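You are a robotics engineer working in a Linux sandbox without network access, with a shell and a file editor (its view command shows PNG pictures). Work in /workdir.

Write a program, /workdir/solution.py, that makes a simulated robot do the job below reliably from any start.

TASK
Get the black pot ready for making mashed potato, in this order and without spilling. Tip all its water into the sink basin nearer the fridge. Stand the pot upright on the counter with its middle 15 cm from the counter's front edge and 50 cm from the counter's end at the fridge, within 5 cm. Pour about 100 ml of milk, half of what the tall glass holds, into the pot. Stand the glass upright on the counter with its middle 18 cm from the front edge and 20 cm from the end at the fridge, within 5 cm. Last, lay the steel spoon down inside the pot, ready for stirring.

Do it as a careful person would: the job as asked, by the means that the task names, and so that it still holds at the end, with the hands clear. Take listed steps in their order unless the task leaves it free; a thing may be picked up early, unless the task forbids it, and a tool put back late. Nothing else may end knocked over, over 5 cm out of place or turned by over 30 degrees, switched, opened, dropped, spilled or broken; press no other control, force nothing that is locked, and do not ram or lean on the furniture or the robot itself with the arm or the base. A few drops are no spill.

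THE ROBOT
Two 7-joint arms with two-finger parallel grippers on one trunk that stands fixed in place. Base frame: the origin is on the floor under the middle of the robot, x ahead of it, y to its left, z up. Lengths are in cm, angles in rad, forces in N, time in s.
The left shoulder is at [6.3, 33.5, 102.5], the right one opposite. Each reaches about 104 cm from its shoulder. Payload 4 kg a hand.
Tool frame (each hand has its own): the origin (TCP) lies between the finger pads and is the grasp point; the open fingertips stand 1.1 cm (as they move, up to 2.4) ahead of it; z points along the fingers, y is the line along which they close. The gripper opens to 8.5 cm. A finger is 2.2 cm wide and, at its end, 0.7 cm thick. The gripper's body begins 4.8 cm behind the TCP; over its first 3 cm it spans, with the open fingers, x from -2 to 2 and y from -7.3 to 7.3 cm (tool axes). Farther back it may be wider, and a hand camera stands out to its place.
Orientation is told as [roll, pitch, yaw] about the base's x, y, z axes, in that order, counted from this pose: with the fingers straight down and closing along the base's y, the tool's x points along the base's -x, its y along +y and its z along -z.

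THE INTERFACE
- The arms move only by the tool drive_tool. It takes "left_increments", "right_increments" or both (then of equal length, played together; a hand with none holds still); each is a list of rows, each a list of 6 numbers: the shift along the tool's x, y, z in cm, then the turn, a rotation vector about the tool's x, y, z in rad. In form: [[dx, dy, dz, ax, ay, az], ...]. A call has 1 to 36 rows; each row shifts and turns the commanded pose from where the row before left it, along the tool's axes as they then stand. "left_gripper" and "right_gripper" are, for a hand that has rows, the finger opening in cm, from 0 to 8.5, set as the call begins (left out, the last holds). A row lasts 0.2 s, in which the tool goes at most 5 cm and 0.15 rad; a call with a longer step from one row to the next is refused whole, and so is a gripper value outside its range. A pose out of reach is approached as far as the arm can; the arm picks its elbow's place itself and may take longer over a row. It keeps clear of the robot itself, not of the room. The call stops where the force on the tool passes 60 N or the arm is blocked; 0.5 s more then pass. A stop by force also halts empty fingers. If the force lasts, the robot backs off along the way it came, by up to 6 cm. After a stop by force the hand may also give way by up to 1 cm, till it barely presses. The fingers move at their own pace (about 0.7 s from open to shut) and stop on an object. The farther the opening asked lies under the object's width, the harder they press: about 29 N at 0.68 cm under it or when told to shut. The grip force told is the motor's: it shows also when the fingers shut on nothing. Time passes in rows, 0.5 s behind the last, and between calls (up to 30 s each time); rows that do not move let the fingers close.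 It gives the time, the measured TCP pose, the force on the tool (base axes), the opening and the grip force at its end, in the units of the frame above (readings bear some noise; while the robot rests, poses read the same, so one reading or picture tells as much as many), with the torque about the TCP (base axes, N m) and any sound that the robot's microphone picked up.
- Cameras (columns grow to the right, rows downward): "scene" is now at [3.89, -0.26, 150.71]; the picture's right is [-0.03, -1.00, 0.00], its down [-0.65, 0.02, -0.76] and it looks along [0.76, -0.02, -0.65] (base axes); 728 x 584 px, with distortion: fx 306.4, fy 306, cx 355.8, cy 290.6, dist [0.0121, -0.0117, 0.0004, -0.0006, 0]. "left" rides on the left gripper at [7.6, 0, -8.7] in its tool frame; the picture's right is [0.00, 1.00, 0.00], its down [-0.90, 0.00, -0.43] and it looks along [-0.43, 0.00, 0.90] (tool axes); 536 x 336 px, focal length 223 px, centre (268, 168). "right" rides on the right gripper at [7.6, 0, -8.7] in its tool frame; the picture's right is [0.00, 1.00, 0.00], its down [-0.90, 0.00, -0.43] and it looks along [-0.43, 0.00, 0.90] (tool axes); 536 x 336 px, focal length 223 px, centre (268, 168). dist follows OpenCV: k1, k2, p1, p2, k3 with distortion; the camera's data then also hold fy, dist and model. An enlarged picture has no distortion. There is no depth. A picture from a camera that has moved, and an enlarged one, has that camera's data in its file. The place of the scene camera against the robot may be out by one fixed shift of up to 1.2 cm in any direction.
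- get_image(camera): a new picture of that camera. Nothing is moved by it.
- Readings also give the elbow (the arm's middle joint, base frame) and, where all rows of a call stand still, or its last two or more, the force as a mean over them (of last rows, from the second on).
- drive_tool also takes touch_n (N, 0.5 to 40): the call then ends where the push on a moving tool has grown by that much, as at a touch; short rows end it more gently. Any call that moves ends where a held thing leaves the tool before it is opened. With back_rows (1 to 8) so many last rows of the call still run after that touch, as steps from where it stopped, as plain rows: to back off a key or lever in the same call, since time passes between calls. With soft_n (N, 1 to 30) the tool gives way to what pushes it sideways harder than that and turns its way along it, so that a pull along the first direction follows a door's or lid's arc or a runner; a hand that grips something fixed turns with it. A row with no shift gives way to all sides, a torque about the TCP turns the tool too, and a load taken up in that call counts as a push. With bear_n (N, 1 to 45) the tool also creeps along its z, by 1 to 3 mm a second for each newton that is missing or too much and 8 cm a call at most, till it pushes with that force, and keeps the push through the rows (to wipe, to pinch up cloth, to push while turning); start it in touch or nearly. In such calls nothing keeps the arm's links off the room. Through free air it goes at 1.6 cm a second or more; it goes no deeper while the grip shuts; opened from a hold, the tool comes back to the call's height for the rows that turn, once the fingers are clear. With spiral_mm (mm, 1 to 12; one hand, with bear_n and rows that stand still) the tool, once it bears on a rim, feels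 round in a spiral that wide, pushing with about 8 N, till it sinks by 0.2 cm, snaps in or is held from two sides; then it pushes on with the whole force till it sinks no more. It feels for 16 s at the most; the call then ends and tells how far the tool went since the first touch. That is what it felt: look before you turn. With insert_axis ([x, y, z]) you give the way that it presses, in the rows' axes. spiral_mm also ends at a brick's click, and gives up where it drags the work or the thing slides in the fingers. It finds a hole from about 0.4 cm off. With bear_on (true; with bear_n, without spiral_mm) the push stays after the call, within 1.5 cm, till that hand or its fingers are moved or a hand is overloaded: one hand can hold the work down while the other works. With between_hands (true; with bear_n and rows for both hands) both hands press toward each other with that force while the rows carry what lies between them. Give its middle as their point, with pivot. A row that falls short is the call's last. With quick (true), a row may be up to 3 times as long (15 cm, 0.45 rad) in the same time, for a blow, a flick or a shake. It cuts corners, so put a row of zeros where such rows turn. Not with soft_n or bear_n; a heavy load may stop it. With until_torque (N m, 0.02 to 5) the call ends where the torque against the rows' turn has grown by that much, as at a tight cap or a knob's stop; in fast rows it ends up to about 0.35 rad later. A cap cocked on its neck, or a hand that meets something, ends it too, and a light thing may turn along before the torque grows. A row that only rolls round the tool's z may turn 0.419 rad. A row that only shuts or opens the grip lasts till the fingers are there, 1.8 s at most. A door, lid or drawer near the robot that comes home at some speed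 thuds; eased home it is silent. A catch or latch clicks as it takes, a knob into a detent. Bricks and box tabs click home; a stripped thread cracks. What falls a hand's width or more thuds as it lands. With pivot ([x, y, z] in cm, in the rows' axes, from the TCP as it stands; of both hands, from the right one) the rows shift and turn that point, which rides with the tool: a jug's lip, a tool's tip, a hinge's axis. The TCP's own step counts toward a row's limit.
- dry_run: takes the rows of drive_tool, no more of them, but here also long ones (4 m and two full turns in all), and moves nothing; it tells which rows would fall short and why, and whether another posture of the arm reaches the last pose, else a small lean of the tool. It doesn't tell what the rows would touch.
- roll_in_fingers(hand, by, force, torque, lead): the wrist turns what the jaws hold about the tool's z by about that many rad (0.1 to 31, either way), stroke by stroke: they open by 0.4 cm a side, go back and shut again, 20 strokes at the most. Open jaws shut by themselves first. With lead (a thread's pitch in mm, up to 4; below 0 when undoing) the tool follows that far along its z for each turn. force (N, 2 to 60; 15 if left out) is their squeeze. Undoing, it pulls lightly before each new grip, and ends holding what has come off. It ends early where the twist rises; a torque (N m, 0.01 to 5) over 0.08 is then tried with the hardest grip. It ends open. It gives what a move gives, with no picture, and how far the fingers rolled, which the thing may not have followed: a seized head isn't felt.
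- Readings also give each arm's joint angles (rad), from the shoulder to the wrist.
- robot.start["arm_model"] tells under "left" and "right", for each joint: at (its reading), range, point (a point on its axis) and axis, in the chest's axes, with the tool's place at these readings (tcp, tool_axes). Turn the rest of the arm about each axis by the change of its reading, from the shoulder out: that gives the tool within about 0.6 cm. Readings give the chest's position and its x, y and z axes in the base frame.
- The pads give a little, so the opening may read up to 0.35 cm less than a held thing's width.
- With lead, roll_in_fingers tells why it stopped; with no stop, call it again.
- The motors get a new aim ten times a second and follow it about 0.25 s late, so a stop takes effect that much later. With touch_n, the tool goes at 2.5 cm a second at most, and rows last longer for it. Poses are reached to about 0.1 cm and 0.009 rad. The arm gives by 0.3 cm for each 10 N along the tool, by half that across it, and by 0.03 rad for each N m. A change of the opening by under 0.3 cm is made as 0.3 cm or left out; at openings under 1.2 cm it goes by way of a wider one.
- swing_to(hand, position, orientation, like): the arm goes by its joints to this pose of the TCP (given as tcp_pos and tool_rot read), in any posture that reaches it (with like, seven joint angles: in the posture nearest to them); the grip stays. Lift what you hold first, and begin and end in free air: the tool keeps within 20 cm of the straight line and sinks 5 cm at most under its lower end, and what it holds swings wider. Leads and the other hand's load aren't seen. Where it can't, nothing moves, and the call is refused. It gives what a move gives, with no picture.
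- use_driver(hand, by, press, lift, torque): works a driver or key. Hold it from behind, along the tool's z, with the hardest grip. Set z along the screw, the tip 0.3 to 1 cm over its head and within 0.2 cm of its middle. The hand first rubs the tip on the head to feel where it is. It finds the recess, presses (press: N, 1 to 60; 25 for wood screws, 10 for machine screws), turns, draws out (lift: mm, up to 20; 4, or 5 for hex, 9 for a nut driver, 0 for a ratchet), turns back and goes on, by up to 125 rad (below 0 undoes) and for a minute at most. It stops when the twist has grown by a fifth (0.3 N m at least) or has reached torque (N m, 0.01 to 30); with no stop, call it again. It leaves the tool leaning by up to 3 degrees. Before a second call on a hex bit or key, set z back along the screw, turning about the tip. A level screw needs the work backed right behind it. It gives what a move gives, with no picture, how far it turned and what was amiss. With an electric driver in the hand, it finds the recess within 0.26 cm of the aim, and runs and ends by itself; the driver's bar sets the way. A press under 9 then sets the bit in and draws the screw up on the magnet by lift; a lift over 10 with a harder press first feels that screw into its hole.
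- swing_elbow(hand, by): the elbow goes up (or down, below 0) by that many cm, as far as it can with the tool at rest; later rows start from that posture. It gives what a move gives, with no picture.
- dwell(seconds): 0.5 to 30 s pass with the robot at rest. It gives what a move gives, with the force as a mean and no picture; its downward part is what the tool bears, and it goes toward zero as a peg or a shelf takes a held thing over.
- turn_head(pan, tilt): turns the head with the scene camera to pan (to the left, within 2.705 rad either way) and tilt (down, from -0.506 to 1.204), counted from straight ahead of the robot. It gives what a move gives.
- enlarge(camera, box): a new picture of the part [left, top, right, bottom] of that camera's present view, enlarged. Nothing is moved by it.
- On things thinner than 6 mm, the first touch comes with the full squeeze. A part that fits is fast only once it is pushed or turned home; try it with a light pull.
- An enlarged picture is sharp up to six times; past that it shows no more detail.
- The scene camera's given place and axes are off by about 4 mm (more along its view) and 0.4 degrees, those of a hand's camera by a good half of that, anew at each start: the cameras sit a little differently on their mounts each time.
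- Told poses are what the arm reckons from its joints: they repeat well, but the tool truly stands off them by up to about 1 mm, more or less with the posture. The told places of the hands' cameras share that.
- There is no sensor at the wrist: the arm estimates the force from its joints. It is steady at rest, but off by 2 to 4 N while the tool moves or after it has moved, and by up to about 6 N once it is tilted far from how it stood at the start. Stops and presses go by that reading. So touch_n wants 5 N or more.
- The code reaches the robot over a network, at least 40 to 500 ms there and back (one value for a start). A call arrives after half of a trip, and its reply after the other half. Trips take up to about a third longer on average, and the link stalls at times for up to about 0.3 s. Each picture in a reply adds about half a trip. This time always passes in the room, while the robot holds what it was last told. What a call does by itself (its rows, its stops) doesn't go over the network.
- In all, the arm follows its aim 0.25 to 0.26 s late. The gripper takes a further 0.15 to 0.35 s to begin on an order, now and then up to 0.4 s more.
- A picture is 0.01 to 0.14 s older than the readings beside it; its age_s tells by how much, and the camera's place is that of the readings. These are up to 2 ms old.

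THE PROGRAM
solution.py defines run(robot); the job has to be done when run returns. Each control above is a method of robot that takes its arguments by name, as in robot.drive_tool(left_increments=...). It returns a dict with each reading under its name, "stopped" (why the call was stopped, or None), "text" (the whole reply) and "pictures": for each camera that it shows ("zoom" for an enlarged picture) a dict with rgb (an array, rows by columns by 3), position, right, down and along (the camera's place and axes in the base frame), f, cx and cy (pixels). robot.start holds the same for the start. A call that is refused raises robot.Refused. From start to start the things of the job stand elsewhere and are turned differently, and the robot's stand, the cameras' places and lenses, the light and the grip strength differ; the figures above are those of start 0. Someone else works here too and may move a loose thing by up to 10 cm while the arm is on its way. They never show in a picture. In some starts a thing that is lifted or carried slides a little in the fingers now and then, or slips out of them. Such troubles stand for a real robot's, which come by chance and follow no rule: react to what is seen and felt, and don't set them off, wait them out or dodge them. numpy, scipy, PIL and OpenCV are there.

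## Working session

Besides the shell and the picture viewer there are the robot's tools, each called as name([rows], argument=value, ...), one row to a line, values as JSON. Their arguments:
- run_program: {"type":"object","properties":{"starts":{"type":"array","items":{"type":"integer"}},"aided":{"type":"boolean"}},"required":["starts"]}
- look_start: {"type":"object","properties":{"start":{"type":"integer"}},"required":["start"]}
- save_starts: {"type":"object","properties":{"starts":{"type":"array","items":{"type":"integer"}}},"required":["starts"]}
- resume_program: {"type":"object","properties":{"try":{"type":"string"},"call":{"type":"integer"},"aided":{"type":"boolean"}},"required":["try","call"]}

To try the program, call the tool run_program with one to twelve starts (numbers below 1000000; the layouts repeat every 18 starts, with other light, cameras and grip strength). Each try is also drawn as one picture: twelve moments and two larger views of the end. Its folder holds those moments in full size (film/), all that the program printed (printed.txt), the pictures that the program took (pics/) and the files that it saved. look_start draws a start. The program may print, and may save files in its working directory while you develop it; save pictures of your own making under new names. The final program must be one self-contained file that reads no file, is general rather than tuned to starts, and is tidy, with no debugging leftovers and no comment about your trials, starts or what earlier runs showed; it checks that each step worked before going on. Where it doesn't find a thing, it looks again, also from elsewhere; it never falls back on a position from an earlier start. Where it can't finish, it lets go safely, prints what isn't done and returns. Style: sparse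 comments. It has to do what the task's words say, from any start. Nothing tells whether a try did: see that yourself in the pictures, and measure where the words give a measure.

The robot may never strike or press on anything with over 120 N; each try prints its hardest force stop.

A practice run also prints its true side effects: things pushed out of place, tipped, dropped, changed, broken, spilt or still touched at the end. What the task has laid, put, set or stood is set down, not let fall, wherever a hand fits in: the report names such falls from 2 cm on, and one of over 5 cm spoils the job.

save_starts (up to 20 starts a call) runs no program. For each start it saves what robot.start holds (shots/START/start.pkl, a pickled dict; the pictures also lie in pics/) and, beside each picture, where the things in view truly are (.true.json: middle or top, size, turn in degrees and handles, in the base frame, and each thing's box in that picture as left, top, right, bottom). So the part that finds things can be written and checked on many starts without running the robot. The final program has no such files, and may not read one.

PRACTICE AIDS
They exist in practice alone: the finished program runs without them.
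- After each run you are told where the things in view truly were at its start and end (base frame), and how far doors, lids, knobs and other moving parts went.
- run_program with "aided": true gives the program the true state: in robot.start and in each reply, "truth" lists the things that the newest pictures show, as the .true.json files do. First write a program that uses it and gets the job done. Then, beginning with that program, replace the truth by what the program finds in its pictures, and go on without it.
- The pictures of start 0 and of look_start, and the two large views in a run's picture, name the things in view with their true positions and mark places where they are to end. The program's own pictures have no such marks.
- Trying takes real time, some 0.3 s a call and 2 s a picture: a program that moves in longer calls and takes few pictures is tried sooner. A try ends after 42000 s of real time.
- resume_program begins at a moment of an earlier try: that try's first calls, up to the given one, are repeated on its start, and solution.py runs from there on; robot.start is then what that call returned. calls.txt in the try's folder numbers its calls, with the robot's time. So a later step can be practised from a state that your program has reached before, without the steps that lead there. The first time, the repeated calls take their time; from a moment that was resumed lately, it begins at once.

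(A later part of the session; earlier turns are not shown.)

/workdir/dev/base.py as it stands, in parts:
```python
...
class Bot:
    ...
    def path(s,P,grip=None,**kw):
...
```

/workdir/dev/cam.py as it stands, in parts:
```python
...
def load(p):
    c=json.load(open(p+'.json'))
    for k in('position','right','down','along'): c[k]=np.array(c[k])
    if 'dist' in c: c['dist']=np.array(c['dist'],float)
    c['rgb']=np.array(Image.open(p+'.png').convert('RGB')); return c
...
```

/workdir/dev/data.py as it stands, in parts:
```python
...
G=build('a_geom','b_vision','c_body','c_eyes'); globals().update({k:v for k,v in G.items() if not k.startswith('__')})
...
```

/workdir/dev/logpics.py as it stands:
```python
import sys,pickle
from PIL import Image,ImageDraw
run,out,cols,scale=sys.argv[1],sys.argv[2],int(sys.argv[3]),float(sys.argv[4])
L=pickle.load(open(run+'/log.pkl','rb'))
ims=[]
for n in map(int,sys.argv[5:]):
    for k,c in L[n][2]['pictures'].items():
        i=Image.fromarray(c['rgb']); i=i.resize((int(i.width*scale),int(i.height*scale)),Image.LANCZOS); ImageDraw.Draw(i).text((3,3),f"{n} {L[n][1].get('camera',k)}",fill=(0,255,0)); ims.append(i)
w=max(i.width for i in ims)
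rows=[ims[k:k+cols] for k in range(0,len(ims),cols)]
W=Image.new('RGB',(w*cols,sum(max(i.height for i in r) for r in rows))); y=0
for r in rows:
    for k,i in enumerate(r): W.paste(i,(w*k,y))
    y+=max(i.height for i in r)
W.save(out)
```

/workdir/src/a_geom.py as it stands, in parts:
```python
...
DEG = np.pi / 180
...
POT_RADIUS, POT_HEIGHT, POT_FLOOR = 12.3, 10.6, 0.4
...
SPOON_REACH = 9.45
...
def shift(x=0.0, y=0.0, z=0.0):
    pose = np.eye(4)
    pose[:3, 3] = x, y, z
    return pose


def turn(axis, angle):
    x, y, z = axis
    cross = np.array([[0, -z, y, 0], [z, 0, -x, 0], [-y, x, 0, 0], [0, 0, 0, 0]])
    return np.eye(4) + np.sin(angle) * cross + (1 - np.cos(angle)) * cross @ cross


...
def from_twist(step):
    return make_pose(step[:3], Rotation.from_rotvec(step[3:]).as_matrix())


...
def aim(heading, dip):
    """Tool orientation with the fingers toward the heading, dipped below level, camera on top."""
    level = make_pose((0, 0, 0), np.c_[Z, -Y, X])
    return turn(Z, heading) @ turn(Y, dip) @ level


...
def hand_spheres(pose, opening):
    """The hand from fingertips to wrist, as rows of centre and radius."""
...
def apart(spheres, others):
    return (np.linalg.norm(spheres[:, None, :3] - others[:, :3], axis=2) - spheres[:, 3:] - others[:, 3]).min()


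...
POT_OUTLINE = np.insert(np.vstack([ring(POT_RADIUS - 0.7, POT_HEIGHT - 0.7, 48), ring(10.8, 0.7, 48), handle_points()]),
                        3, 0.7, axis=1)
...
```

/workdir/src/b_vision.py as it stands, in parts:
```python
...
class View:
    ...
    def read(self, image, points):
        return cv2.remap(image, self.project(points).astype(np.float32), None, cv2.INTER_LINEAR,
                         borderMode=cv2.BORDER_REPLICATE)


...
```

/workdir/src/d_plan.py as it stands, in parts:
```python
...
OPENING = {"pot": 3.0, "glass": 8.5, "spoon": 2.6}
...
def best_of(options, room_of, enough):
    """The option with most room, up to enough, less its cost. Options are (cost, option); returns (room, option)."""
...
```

View /tmp/m.png

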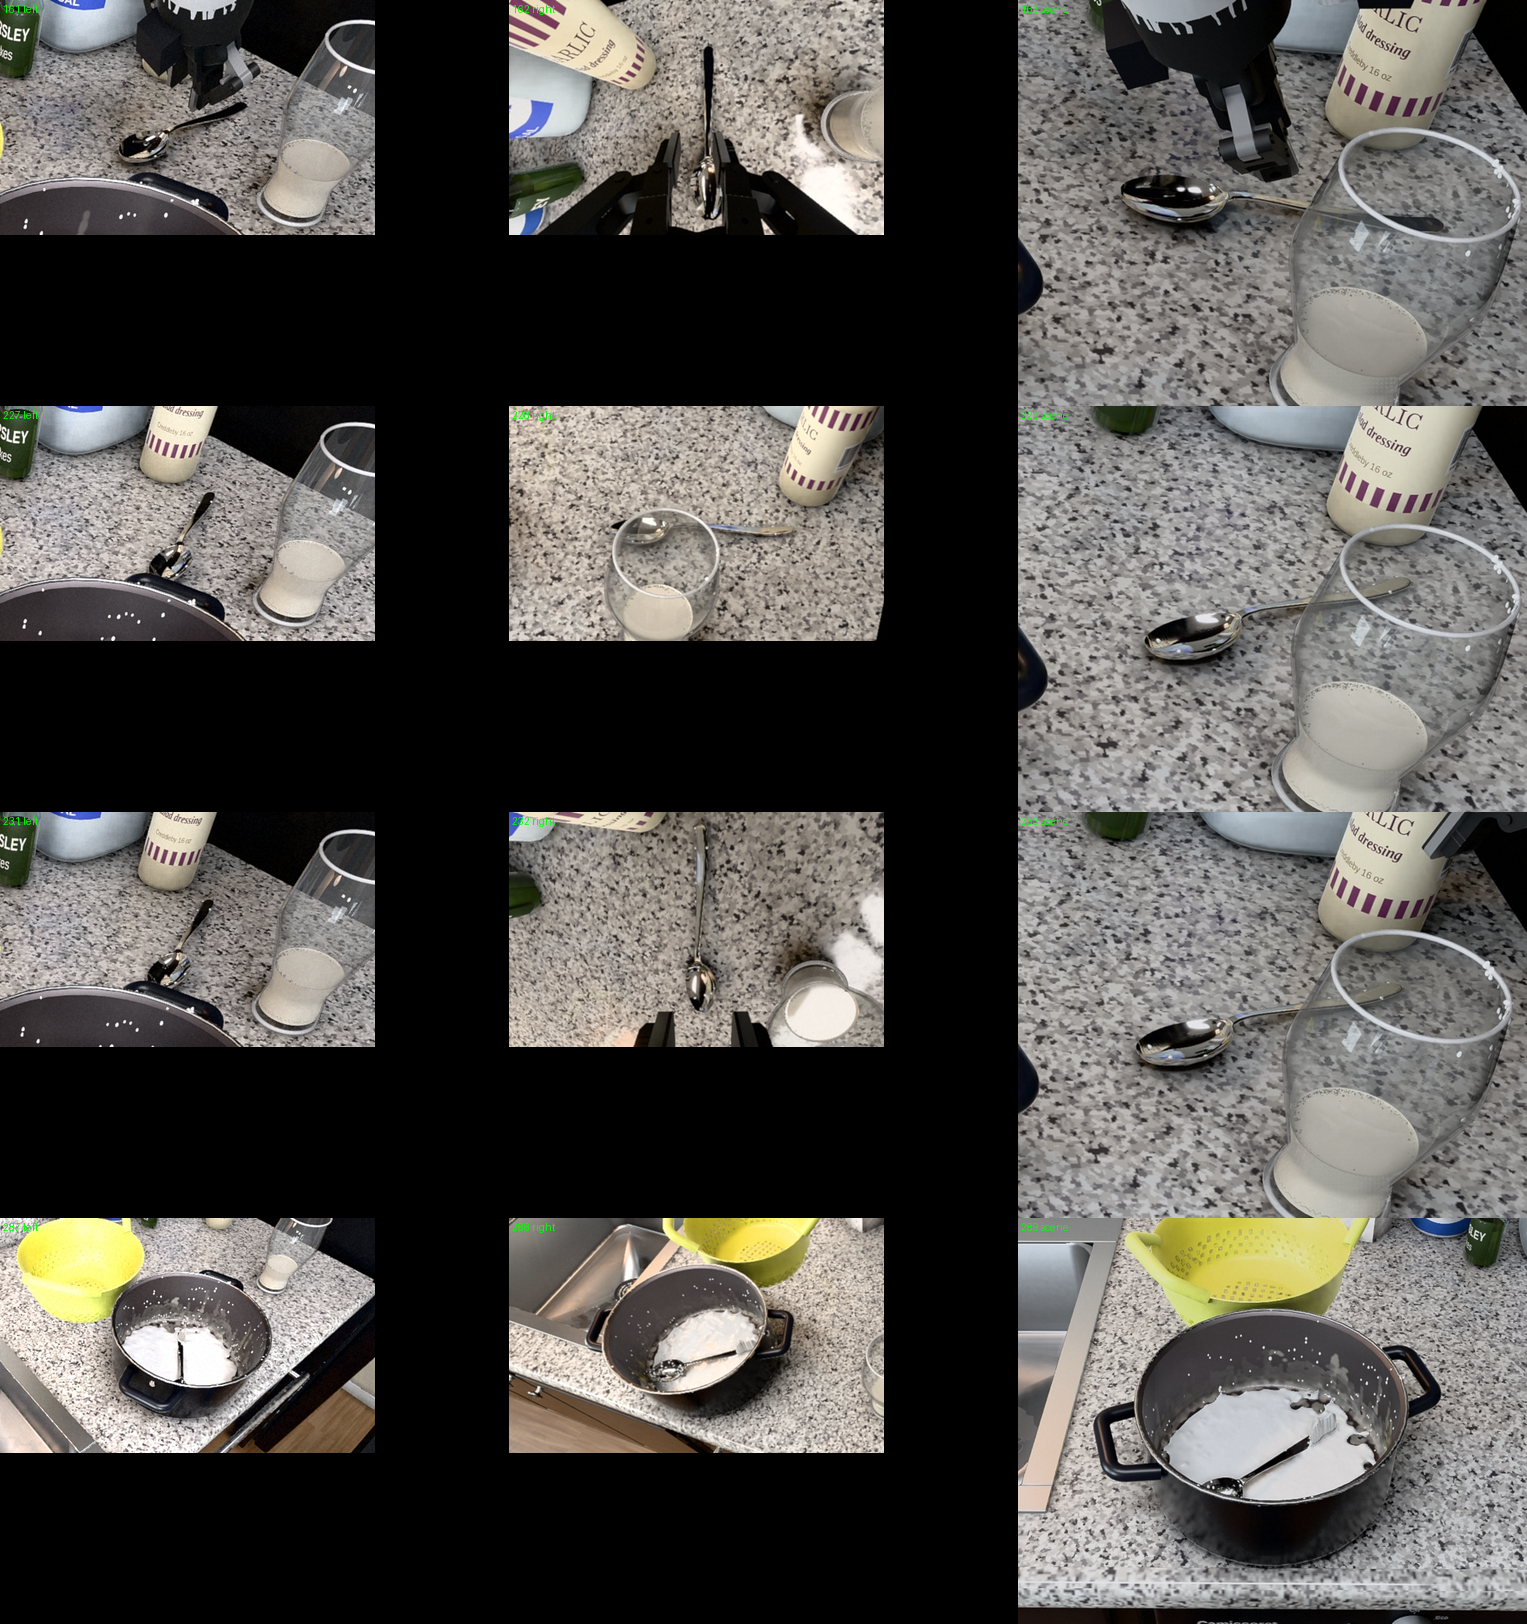

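```bash
cd /workdir && python - <<'E'
import pickle,glob
for r in sorted(glob.glob('runs/01[12]_*')):
    L=pickle.load(open(r+'/log.pkl','rb'))
    print(r[5:],' '.join('%.2f/%.0f'%(d['left_gripper_width'],d['left_grasp_force']) for n,k,d in L if n=='drive_tool' and 4<d['left_gripper_width']<7.5))
E
sed -n '60,112p' runs/012_start1008/printed.txt | grep -v "enlarge" | cut -c1-150;  sed -n '195,212p' runs/012_start1010/printed.txt | grep -v "enlarge\|NOTE" | cut -c1-150
```

```text
011_start28 6.45/33 6.45/33 6.16/33 6.16/34 6.16/33 6.16/33 6.16/33 6.16/33 6.16/33 6.16/33
011_start29 6.59/33 6.59/33 6.59/32 6.59/33 6.59/32 6.59/32 6.55/33 6.55/32 6.55/32 6.55/32
011_start60 6.56/29 6.56/29 6.56/29 6.56/30 6.56/30 6.56/29 6.56/29 6.56/29 6.56/29 6.52/29
011_start68 6.47/21 6.47/20 6.47/20 6.47/21 6.47/21 6.47/20 6.47/20 6.47/21 6.47/20 6.47/21
012_start1008 6.48/36 6.48/37 6.12/36 6.12/36 6.12/36 6.12/36 6.12/36 6.12/36 6.12/36 6.12/36
012_start1009 6.51/35 6.51/35 6.51/35 6.51/35 6.51/35 6.51/33 6.51/34 6.51/34 6.51/34 6.48/34
012_start1010 6.44/19 6.12/20 6.12/20 5.88/19 5.88/19 5.88/19 5.76/17 5.76/17 5.76/17 5.76/17
012_start1011 6.51/26 6.51/26 6.51/26 6.51/25 6.51/26 6.51/25 6.51/25 6.51/26 6.51/25 6.51/25
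012_start1012 6.39/39 6.39/39 6.39/40 6.39/40 6.39/39 6.39/39 6.39/39 6.39/39 6.39/38 6.39/40
012_start1014 6.47/43 6.47/43 6.33/43 6.33/43 6.33/44 6.33/43 5.96/43 5.96/42 5.96/43 5.96/42
012_start1015 6.55/24 6.55/24 6.53/24 6.53/24 6.53/24 6.53/23 6.53/24 6.53/24 6.53/24 6.53/23 6.53/23 6.53/23 6.53/24 6.53/24
012_start1016 6.47/38 6.47/38 6.47/38 6.47/38 6.47/39 6.47/38 6.28/32 6.28/33 6.28/32 6.28/32
012_start1021 6.55/26 6.55/27 6.55/26 6.55/26 6.55/26 6.55/26 6.55/27 6.55/26 6.55/26 6.55/26
012_start1022 6.55/38 6.55/38 6.55/37 6.55/38 6.55/37 6.55/37 6.55/37 6.55/37 6.55/37 6.49/35
012_start1023 6.53/26 6.53/26 6.53/26 6.53/26 6.53/25 6.53/25 6.53/26 6.53/25 6.53/26 6.53/25
012_start1024 6.44/38 6.44/39 6.44/38 6.44/38 6.44/38 6.44/38 6.44/38 6.44/38 6.44/38 6.44/38 6.44/38 6.44/38 6.44/38 6.44/38
SEEN pot  3 a 0.70 [50.69  4.59 96.8 ] yaw 17.4 tilt 0.0 moved 0.02 
46 drive_tool t 30.7 rt 150 1 
      l [45.76, 20.28, 103.63] F [0.7, 0.4, 2.2] w 2.96 0.0 q [-0.01, 0.18, -0.11, 1.74, -0.32, 1.1, -0.27]
      r [55.62, -10.98, 103.66] F [-1.0, -0.1, 1.8] w 2.99 0.0 q [0.18, 0.58, -0.09, 1.15, -0.29, 1.44, 0.09]
47 drive_tool t 32.9 rt 152 8 
      l [46.08, 19.12, 100.24] F [0.2, -0.6, 0.6] w 2.96 0.0 q [0.01, 0.23, -0.12, 1.81, -0.32, 1.0, -0.27]
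      r [55.19, -9.87, 100.27] F [-0.1, -0.4, 2.2] w 2.99 0.0 q [0.2, 0.6, -0.09, 1.23, -0.29, 1.34, 0.1]
48 drive_tool t 35.1 rt 158 5 
      l [46.1, 19.07, 100.31] F [0.6, -3.5, 1.3] w 1.48 36.7 q [0.01, 0.23, -0.12, 1.8, -0.33, 1.0, -0.28]
      r [55.19, -9.86, 100.29] F [-0.1, 0.5, 2.7] w 1.48 36.9 q [0.2, 0.6, -0.09, 1.23, -0.29, 1.34, 0.09]
49 drive_tool t 37.1 rt 162 7 
      l [46.07, 19.09, 103.38] F [2.0, -3.8, -6.4] w 1.45 36.3 q [0.02, 0.19, -0.12, 1.74, -0.31, 1.09, -0.32]
      r [55.16, -9.81, 103.36] F [-0.8, 3.0, -8.4] w 1.48 36.2 q [0.2, 0.58, -0.09, 1.16, -0.29, 1.42, 0.06]
50 drive_tool t 39.3 rt 285 13 STOP stopped in row 8 (left hand): the held thing left the tool; the commanded pose is now the measured one
      l [49.9, 33.21, 104.04] F [0.8, -0.5, -0.3] w 0.0 30.4 q [-0.28, 0.36, -0.06, 1.48, -0.31, 1.38, 0.31]
      r [49.25, 2.67, 103.99] F [0.6, -2.5, -4.8] w 1.48 36.8 q [0.51, 0.48, -0.04, 1.31, -0.27, 1.19, -0.5]
   NOTE stopped in row 8 (left hand): the held thing left the tool; the commanded pose is now the measured one
Trouble while trying to tip the water into the sink: stopped in row 8 (left hand): the held thing left the tool; the commanded pose is now the measure
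51 drive_tool t 41.0 rt 576 6 
      l [47.86, 34.32, 110.92] F [1.0, 2.3, 0.5] w 0.0 29.4 q [-0.3, 0.29, -0.05, 1.36, -0.3, 1.58, 0.29]
52 drive_tool t 43.8 rt 1010 11 
      r [55.47, -10.29, 101.34] F [1.9, -3.9, 5.4] w 1.48 36.6 q [0.19, 0.59, -0.1, 1.2, -0.28, 1.37, 0.08]
53 drive_tool t 44.6 rt 1144 1 
      r [55.46, -10.22, 101.48] F [1.4, -2.8, -2.6] w 1.48 36.8 q [0.19, 0.59, -0.1, 1.2, -0.28, 1.37, 0.08]
54 drive_tool t 46.4 rt 1390 17 STOP stopped in row 6 (right hand): the force on the tool changed by as much as was asked; the commanded pose now lies
      r [55.41, -10.18, 101.36] F [1.6, -1.9, -2.0] w 1.48 36.8 q [0.19, 0.59, -0.1, 1.2, -0.28, 1.37, 0.08]
   NOTE stopped in row 6 (right hand): the force on the tool changed by as much as was asked; the commanded pose now lies on the row's line, as far al
55 drive_tool t 48.4 rt 1411 5 
      r [55.25, -9.97, 101.32] F [0.2, -0.4, 0.4] w 2.99 0.0 q [0.2, 0.59, -0.1, 1.2, -0.28, 1.37, 0.08]
56 drive_tool t 50.2 rt 1414 6 
      r [53.62, -11.04, 108.18] F [-0.4, -0.3, -2.5] w 2.99 0.0 q [0.18, 0.52, -0.1, 1.11, -0.28, 1.53, 0.04]
57 drive_tool t 53.9 rt 1422 15 
      l [33.92, 31.7, 125.77] F [3.7, 0.7, 2.8] w 8.48 0.1 q [-0.46, -0.39, 0.34, 1.89, -0.84, 1.53, 1.48]
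      r [30.08, -37.12, 132.75] F [3.3, 0.4, 1.3] w 8.52 0.1 q [-0.31, -0.52, 0.37, 1.61, -0.54, 1.51, 0.91]
SEEN glass  3 a 0.81 [ 59.19 -26.32  99.  ] yaw 0.0 tilt 0.0 moved 0.04 level 8.05 202 ml
SEEN pot  3 a 0.64 [50.54  4.8  96.8 ] yaw 17.9 tilt 0.0 moved 0.33 
ROOM for the hands at the pot 3.0
64 drive_tool t 60.2 rt 1448 19 
      l [43.45, 20.22, 107.11] F [0.7, -0.3, 0.7] w 3.04 0.1 q [-0.19, 0.11, -0.31, 1.72, -0.28, 1.18, -0.34]
      r [53.58, -10.79, 107.08] F [0.0, 0.0, 0.4] w 2.96 0.0 q [0.19, 0.52, -0.09, 1.13, -0.29, 1.51, 0.06]
65 get_image left
66 get_image right
SEEN pot  3 a 0.61 [50.69  4.59 96.8 ] yaw 17.8 tilt 0.0 moved 0.27 
68 drive_tool t 62.3 rt 1460 4 
      l [45.69, 20.11, 103.55] F [1.7, 0.6, 1.6] w 3.04 0.1 q [-0.17, 0.19, -0.31, 1.75, -0.27, 1.08, -0.33]
      r [55.7, -11.02, 103.58] F [-1.7, 0.2, 1.4] w 2.96 0.0 q [0.18, 0.59, -0.09, 1.13, -0.29, 1.45, 0.09]
SEEN glass held 3 a 0.80 [ 60.33 -33.07 102.12] yaw -12.0 tilt 4.6 moved 0.92 level 4.74 83 ml
118 drive_tool t 189.8 rt 6598 3 
      l [59.19, -32.73, 96.02] F [-0.9, 0.1, -0.5] w 5.76 17.1 q [1.23, 1.16, 0.07, 1.06, -1.36, -0.99, 0.89]
119 drive_tool t 192.3 rt 6994 16 STOP stopped in row 9 (left hand): the force on the tool changed by as much as was asked; the commanded pose now lie
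      l [59.18, -32.71, 95.45] F [-1.5, 0.0, 1.2] w 5.76 17.1 q [1.22, 1.16, 0.06, 1.05, -1.37, -0.98, 0.9]
120 drive_tool t 194.5 rt 7361 5 
      l [59.17, -32.67, 95.54] F [-0.4, -0.7, 3.8] w 8.52 0.1 q [1.23, 1.17, 0.07, 1.05, -1.36, -0.99, 0.88]
121 drive_tool t 198.5 rt 7977 16 
      l [52.14, -31.18, 109.47] F [-1.9, -0.2, 1.1] w 8.52 0.1 q [1.3, 0.88, 0.01, 1.19, -1.47, -1.08, 1.06]
122 drive_tool t 202.1 rt 8530 14 
      l [45.7, 13.47, 126.11] F [-1.2, 0.9, 1.3] w 8.52 0.0 q [1.17, -0.19, 0.04, 2.16, -1.55, -1.08, 1.2]
123 swing_to t 210.2 rt 9708 0 
      l [33.92, 31.71, 125.74] F [-0.9, -0.1, 1.2] w 8.52 0.2 q [-0.02, -0.47, 0.53, 1.89, -0.69, 1.35, 1.29]
```

```bash
cd /workdir && python dev/logpics.py runs/012_start1010 /tmp/m.png 3 0.7 95 96 97 100 101 102 110 111 112 115 116 117
```

```text
(no output)
```

View /tmp/m.png

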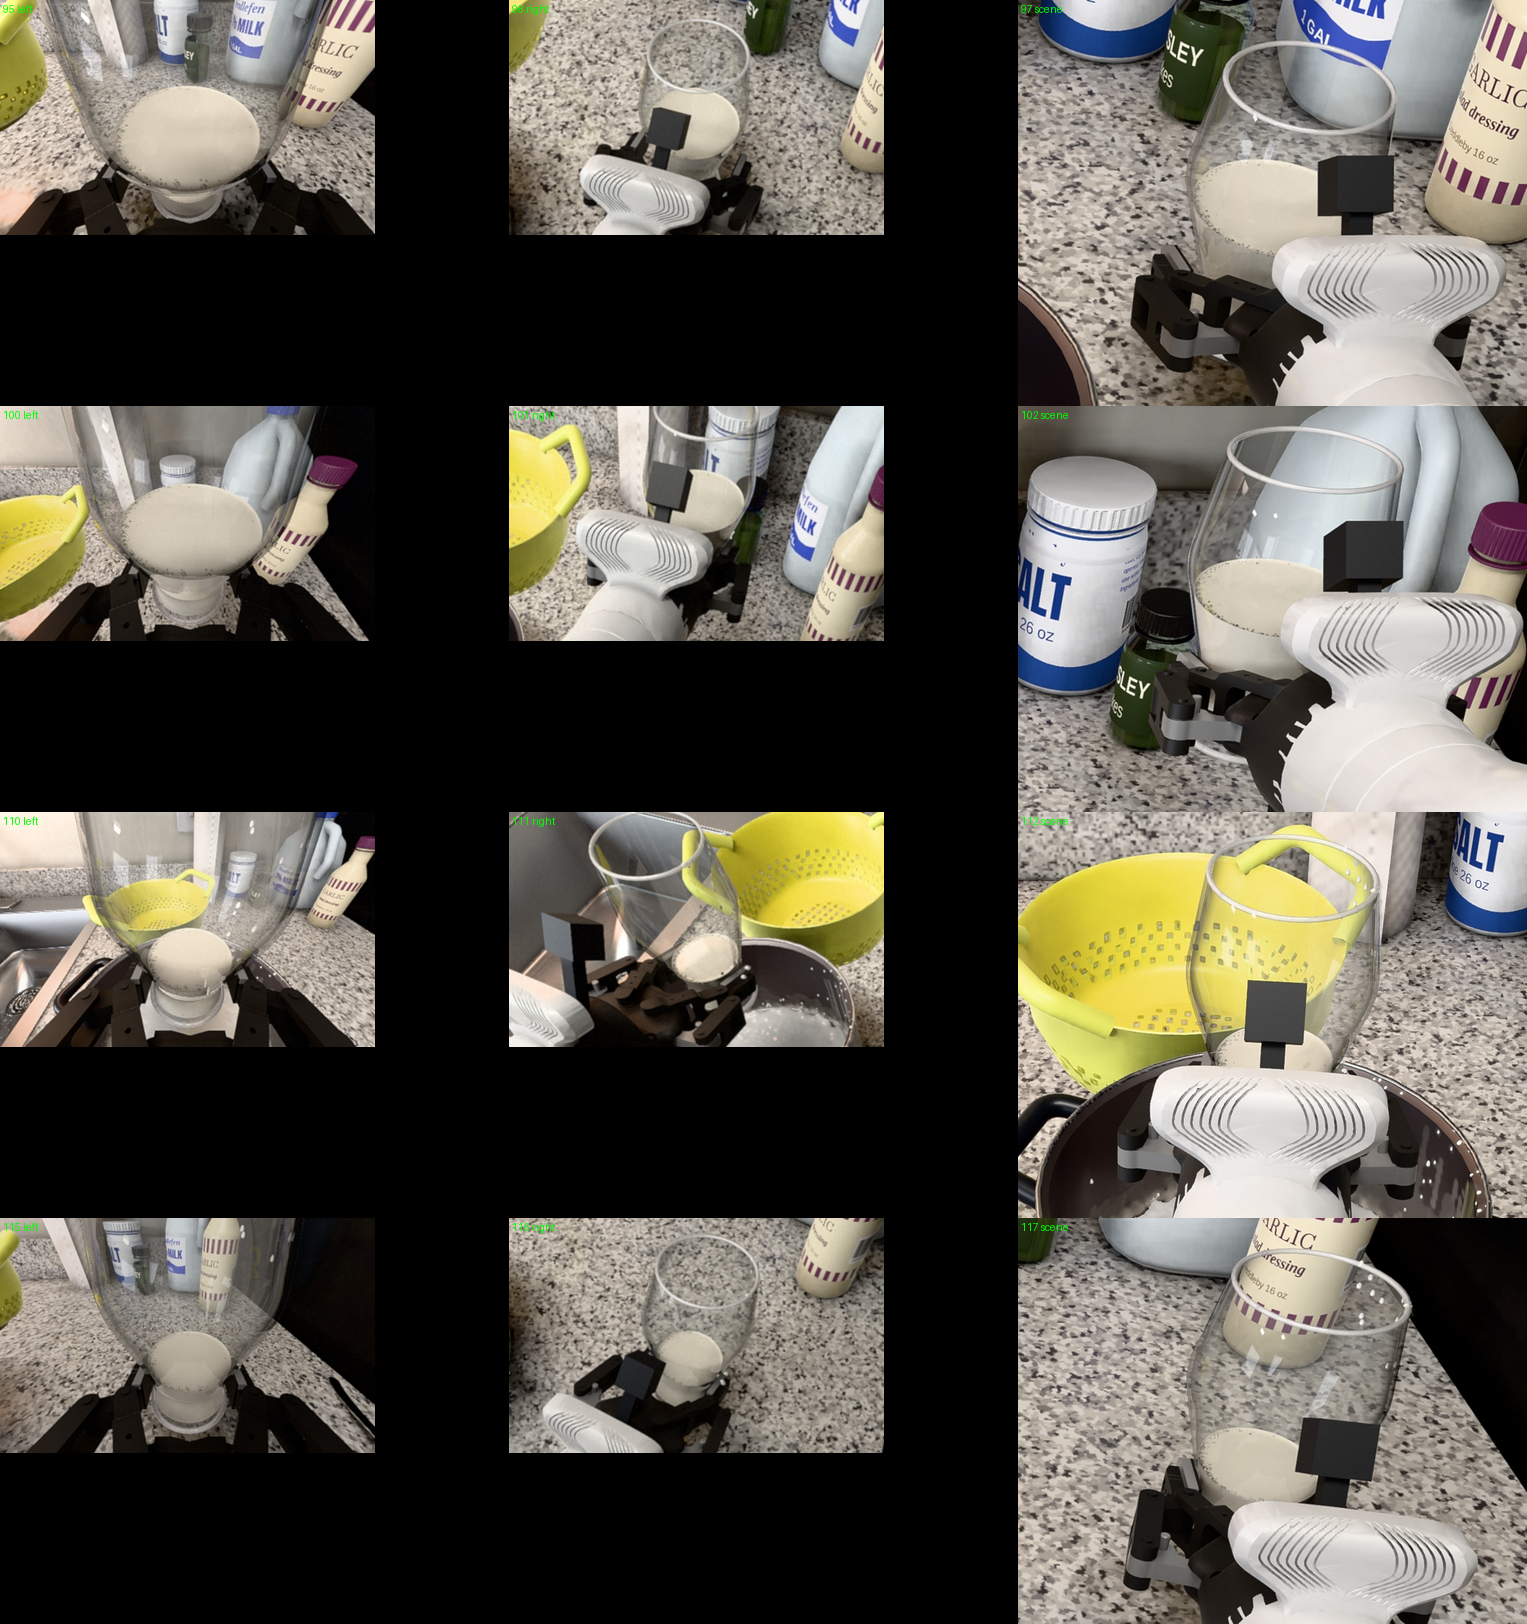

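```bash
cd /workdir && cp -r src src_012 && cat > /tmp/g.py <<'E'
import sys; sys.path.insert(0,'dev')
from data import *
exec(open('src/d_plan.py').read(),G); globals().update({k:v for k,v in G.items() if not k.startswith('__')})
def lie2(grip):
    def off_rim(lie):
        tools = [shift(z=POT_FLOOR + height - lie[2, 3]) @ lie @ grip for height in (-0.8, 0.5, 2, 4)]
        return min(apart(hand_spheres(tool, OPENING["spoon"]), POT_OUTLINE) for tool in tools)
    options = []
    for along, across, share in product((-0.8, 0, 0.8), (-2.5, 0, 2.5), np.linspace(0, 1, 11)):
        tilt = from_twist(np.r_[0, 0, 0, share * np.cross(Z, grip[:3, 2])])
        rise = SPOON_REACH * abs(tilt[2, 0])
        options.append((0.5 * rise + 0.2 * (share + abs(along)) + 0.1 * abs(across), shift(along, across, POT_FLOOR + rise) @ tilt))
    return best_of(options, off_rim, 1.3)[1]
for flip, roll, pitch, along in product((0, np.pi), (0,14,28), (-20,0,10,30), (1, -1.5)):
    grip = turn(Z, flip) @ turn(X, roll * DEG) @ aim(0, (90 - pitch) * DEG) @ shift(z=-2.4)
    tips = hand_spheres(grip, OPENING["spoon"])
    grip = shift(along, 0, 0.3 - (tips[:, 2] - tips[:, 3]).min()) @ grip
    out=[]
    for f in (spoon_lie,lie2):
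        lie=f(grip); t=hand_spheres(lie@grip,0.7); tip=(t[:,2]-t[:,3]).min()-POT_FLOOR
        out.append('%s tip %.1f rim %.1f low %.1f'%(lie[:3,3],tip,apart(hand_spheres(lie@grip,2.6),POT_OUTLINE),min(apart(hand_spheres(shift(z=-tip*k)@lie@grip,2.6),POT_OUTLINE) for k in (.5,1))))
    print(int(flip),roll,pitch,along,' | '.join(out))
E
OMP_NUM_THREADS=1 python /tmp/g.py
```

```text
0 0 -20 1 [0.   0.   2.33] tip 2.5 rim 1.5 low -0.9 | [-0.8   0.    3.57] tip 4.0 rim 4.8 low 1.6
0 0 -20 -1.5 [-0.8   0.    1.69] tip 1.4 rim 1.3 low 0.6 | [-0.8   0.    2.33] tip 2.0 rim 2.7 low 1.6
0 0 0 1 [0.  0.  0.4] tip 0.3 rim 1.2 low 1.0 | [-0.8  0.   0.4] tip 0.3 rim 1.7 low 1.5
0 0 0 -1.5 [0.  0.  0.4] tip 0.3 rim 3.0 low 2.9 | [0.  0.  0.4] tip 0.3 rim 3.0 low 2.9
0 0 10 1 [0.  0.  0.4] tip 0.3 rim 3.7 low 3.5 | [0.  0.  0.4] tip 0.3 rim 3.7 low 3.5
0 0 10 -1.5 [0.  0.  0.4] tip 0.3 rim 2.4 low 2.3 | [0.  0.  0.4] tip 0.3 rim 2.4 low 2.3
0 0 30 1 [0.8 0.  0.4] tip 0.3 rim 1.8 low 1.8 | [0.8 0.  0.4] tip 0.3 rim 1.8 low 1.8
0 0 30 -1.5 [0.8  0.   1.81] tip 2.0 rim 1.7 low 0.9 | [0.8  0.   2.28] tip 2.6 rim 2.7 low 1.5
0 14 -20 1 [0. 0. 2.] tip 2.4 rim 1.1 low -1.2 | [-0.8   0.    3.24] tip 3.9 rim 4.4 low 1.1
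0 14 -20 -1.5 [-0.8   0.    1.69] tip 1.7 rim 1.5 low 0.6 | [-0.8   0.    2.32] tip 2.3 rim 3.0 low 1.6
0 14 0 1 [0.  0.  0.4] tip 0.6 rim 1.4 low 0.9 | [-0.8  0.   0.4] tip 0.6 rim 1.9 low 1.4
0 14 0 -1.5 [0.  0.  0.4] tip 0.5 rim 2.1 low 2.2 | [0.  0.  0.4] tip 0.5 rim 2.1 low 2.2
0 14 10 1 [0.  0.  0.4] tip 0.5 rim 2.3 low 2.3 | [0.  0.  0.4] tip 0.5 rim 2.3 low 2.3
0 14 10 -1.5 [0.  0.  0.4] tip 0.5 rim 1.7 low 1.7 | [0.  0.  0.4] tip 0.5 rim 1.7 low 1.7
0 14 30 1 [0.8 0.  0.4] tip 0.5 rim 1.5 low 1.5 | [0.8 0.  0.4] tip 0.5 rim 1.5 low 1.5
0 14 30 -1.5 [0.   0.   1.81] tip 2.3 rim 1.2 low 0.0 | [0.8  0.   2.28] tip 2.9 rim 2.5 low 1.4
0 28 -20 1 [0. 0. 2.] tip 2.7 rim 1.2 low -1.4 | [0.   0.   3.47] tip 4.5 rim 4.9 low 1.0
0 28 -20 -1.5 [-0.8   0.    1.68] tip 2.0 rim 1.3 low 0.2 | [-0.8  0.   2.3] tip 2.6 rim 3.0 low 1.5
0 28 0 1 [0.  0.  0.4] tip 0.9 rim 1.3 low 0.6 | [-0.8  0.   0.4] tip 0.9 rim 1.9 low 1.2
0 28 0 -1.5 [0.  0.  0.4] tip 0.8 rim 1.7 low 1.6 | [0.  0.  0.4] tip 0.8 rim 1.7 low 1.6
0 28 10 1 [0.   0.   0.73] tip 1.1 rim 1.5 low 1.4 | [0.  2.5 0.4] tip 0.7 rim 2.4 low 1.9
0 28 10 -1.5 [0.  2.5 0.4] tip 0.7 rim 1.8 low 1.6 | [0.  2.5 0.4] tip 0.7 rim 1.8 low 1.6
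0 28 30 1 [0.8 2.5 0.4] tip 0.7 rim 1.3 low 0.9 | [0.   2.5  0.87] tip 1.2 rim 1.4 low 1.4
0 28 30 -1.5 [0.   2.5  1.81] tip 2.5 rim 1.2 low 0.0 | [0.   0.   2.72] tip 3.7 rim 1.9 low 1.1
3 0 -20 1 [0.   0.   2.01] tip 1.8 rim 1.2 low -0.1 | [0.8  0.   2.64] tip 2.4 rim 3.1 low 1.6
3 0 -20 -1.5 [0.   0.   2.33] tip 2.6 rim 1.6 low -1.0 | [0.8  0.   3.57] tip 4.1 rim 4.8 low 1.3
3 0 0 1 [0.  0.  0.4] tip 0.3 rim 2.6 low 2.5 | [0.  0.  0.4] tip 0.3 rim 2.6 low 2.5
3 0 0 -1.5 [0.8 0.  0.4] tip 0.3 rim 1.4 low 1.2 | [0.8 0.  0.4] tip 0.3 rim 1.4 low 1.2
3 0 10 1 [0.  0.  0.4] tip 0.3 rim 2.9 low 2.8 | [0.  0.  0.4] tip 0.3 rim 2.9 low 2.8
3 0 10 -1.5 [0.  0.  0.4] tip 0.3 rim 3.4 low 3.2 | [0.  0.  0.4] tip 0.3 rim 3.4 low 3.2
3 0 30 1 [0.   0.   1.81] tip 1.9 rim 1.4 low 0.6 | [-0.8   0.    1.81] tip 1.9 rim 2.1 low 1.4
3 0 30 -1.5 [0.  0.  0.4] tip 0.3 rim 1.5 low 1.5 | [0.  0.  0.4] tip 0.3 rim 1.5 low 1.5
3 14 -20 1 [0. 0. 2.] tip 2.1 rim 1.5 low -0.1 | [0.8  0.   2.63] tip 2.7 rim 3.5 low 1.7
3 14 -20 -1.5 [0. 0. 2.] tip 2.5 rim 1.2 low -1.3 | [0.   0.   3.54] tip 4.5 rim 4.9 low 0.8
3 14 0 1 [0.  0.  0.4] tip 0.5 rim 2.2 low 1.8 | [0.  0.  0.4] tip 0.5 rim 2.2 low 1.8
3 14 0 -1.5 [0.  0.  0.4] tip 0.6 rim 1.3 low 0.7 | [0.8 0.  0.4] tip 0.6 rim 1.7 low 1.2
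3 14 10 1 [0.  0.  0.4] tip 0.5 rim 1.9 low 1.9 | [0.  0.  0.4] tip 0.5 rim 1.9 low 1.9
3 14 10 -1.5 [0.  0.  0.4] tip 0.5 rim 2.3 low 2.3 | [0.  0.  0.4] tip 0.5 rim 2.3 low 2.3
3 14 30 1 [0.   0.   1.81] tip 2.2 rim 1.5 low 0.5 | [-0.8   0.    1.81] tip 2.2 rim 2.1 low 1.3
3 14 30 -1.5 [0.  0.  0.4] tip 0.5 rim 1.2 low 1.3 | [0.  0.  0.4] tip 0.5 rim 1.2 low 1.3
3 28 -20 1 [0. 0. 2.] tip 2.4 rim 1.5 low -0.2 | [0.8  0.   2.61] tip 3.0 rim 3.6 low 1.6
3 28 -20 -1.5 [0. 0. 2.] tip 2.8 rim 1.3 low -1.5 | [0.   0.   3.47] tip 4.6 rim 4.9 low 0.7
3 28 0 1 [0.  0.  0.4] tip 0.8 rim 1.7 low 1.3 | [0.  0.  0.4] tip 0.8 rim 1.7 low 1.3
3 28 0 -1.5 [0.  0.  0.4] tip 0.9 rim 1.4 low 0.6 | [0.8 0.  0.4] tip 0.9 rim 1.9 low 1.2
3 28 10 1 [ 0.  -2.5  0.4] tip 0.7 rim 2.2 low 2.0 | [ 0.  -2.5  0.4] tip 0.7 rim 2.2 low 2.0
3 28 10 -1.5 [0.   0.   0.73] tip 1.1 rim 1.5 low 1.2 | [ 0.  -2.5  0.4] tip 0.7 rim 2.1 low 1.6
3 28 30 1 [ 0.   -2.5   1.81] tip 2.4 rim 1.5 low 0.5 | [-0.8  -2.5   1.81] tip 2.4 rim 2.2 low 1.3
3 28 30 -1.5 [-0.8 -2.5  0.4] tip 0.7 rim 1.7 low 1.3 | [-0.8 -2.5  0.4] tip 0.7 rim 1.7 low 1.3
```

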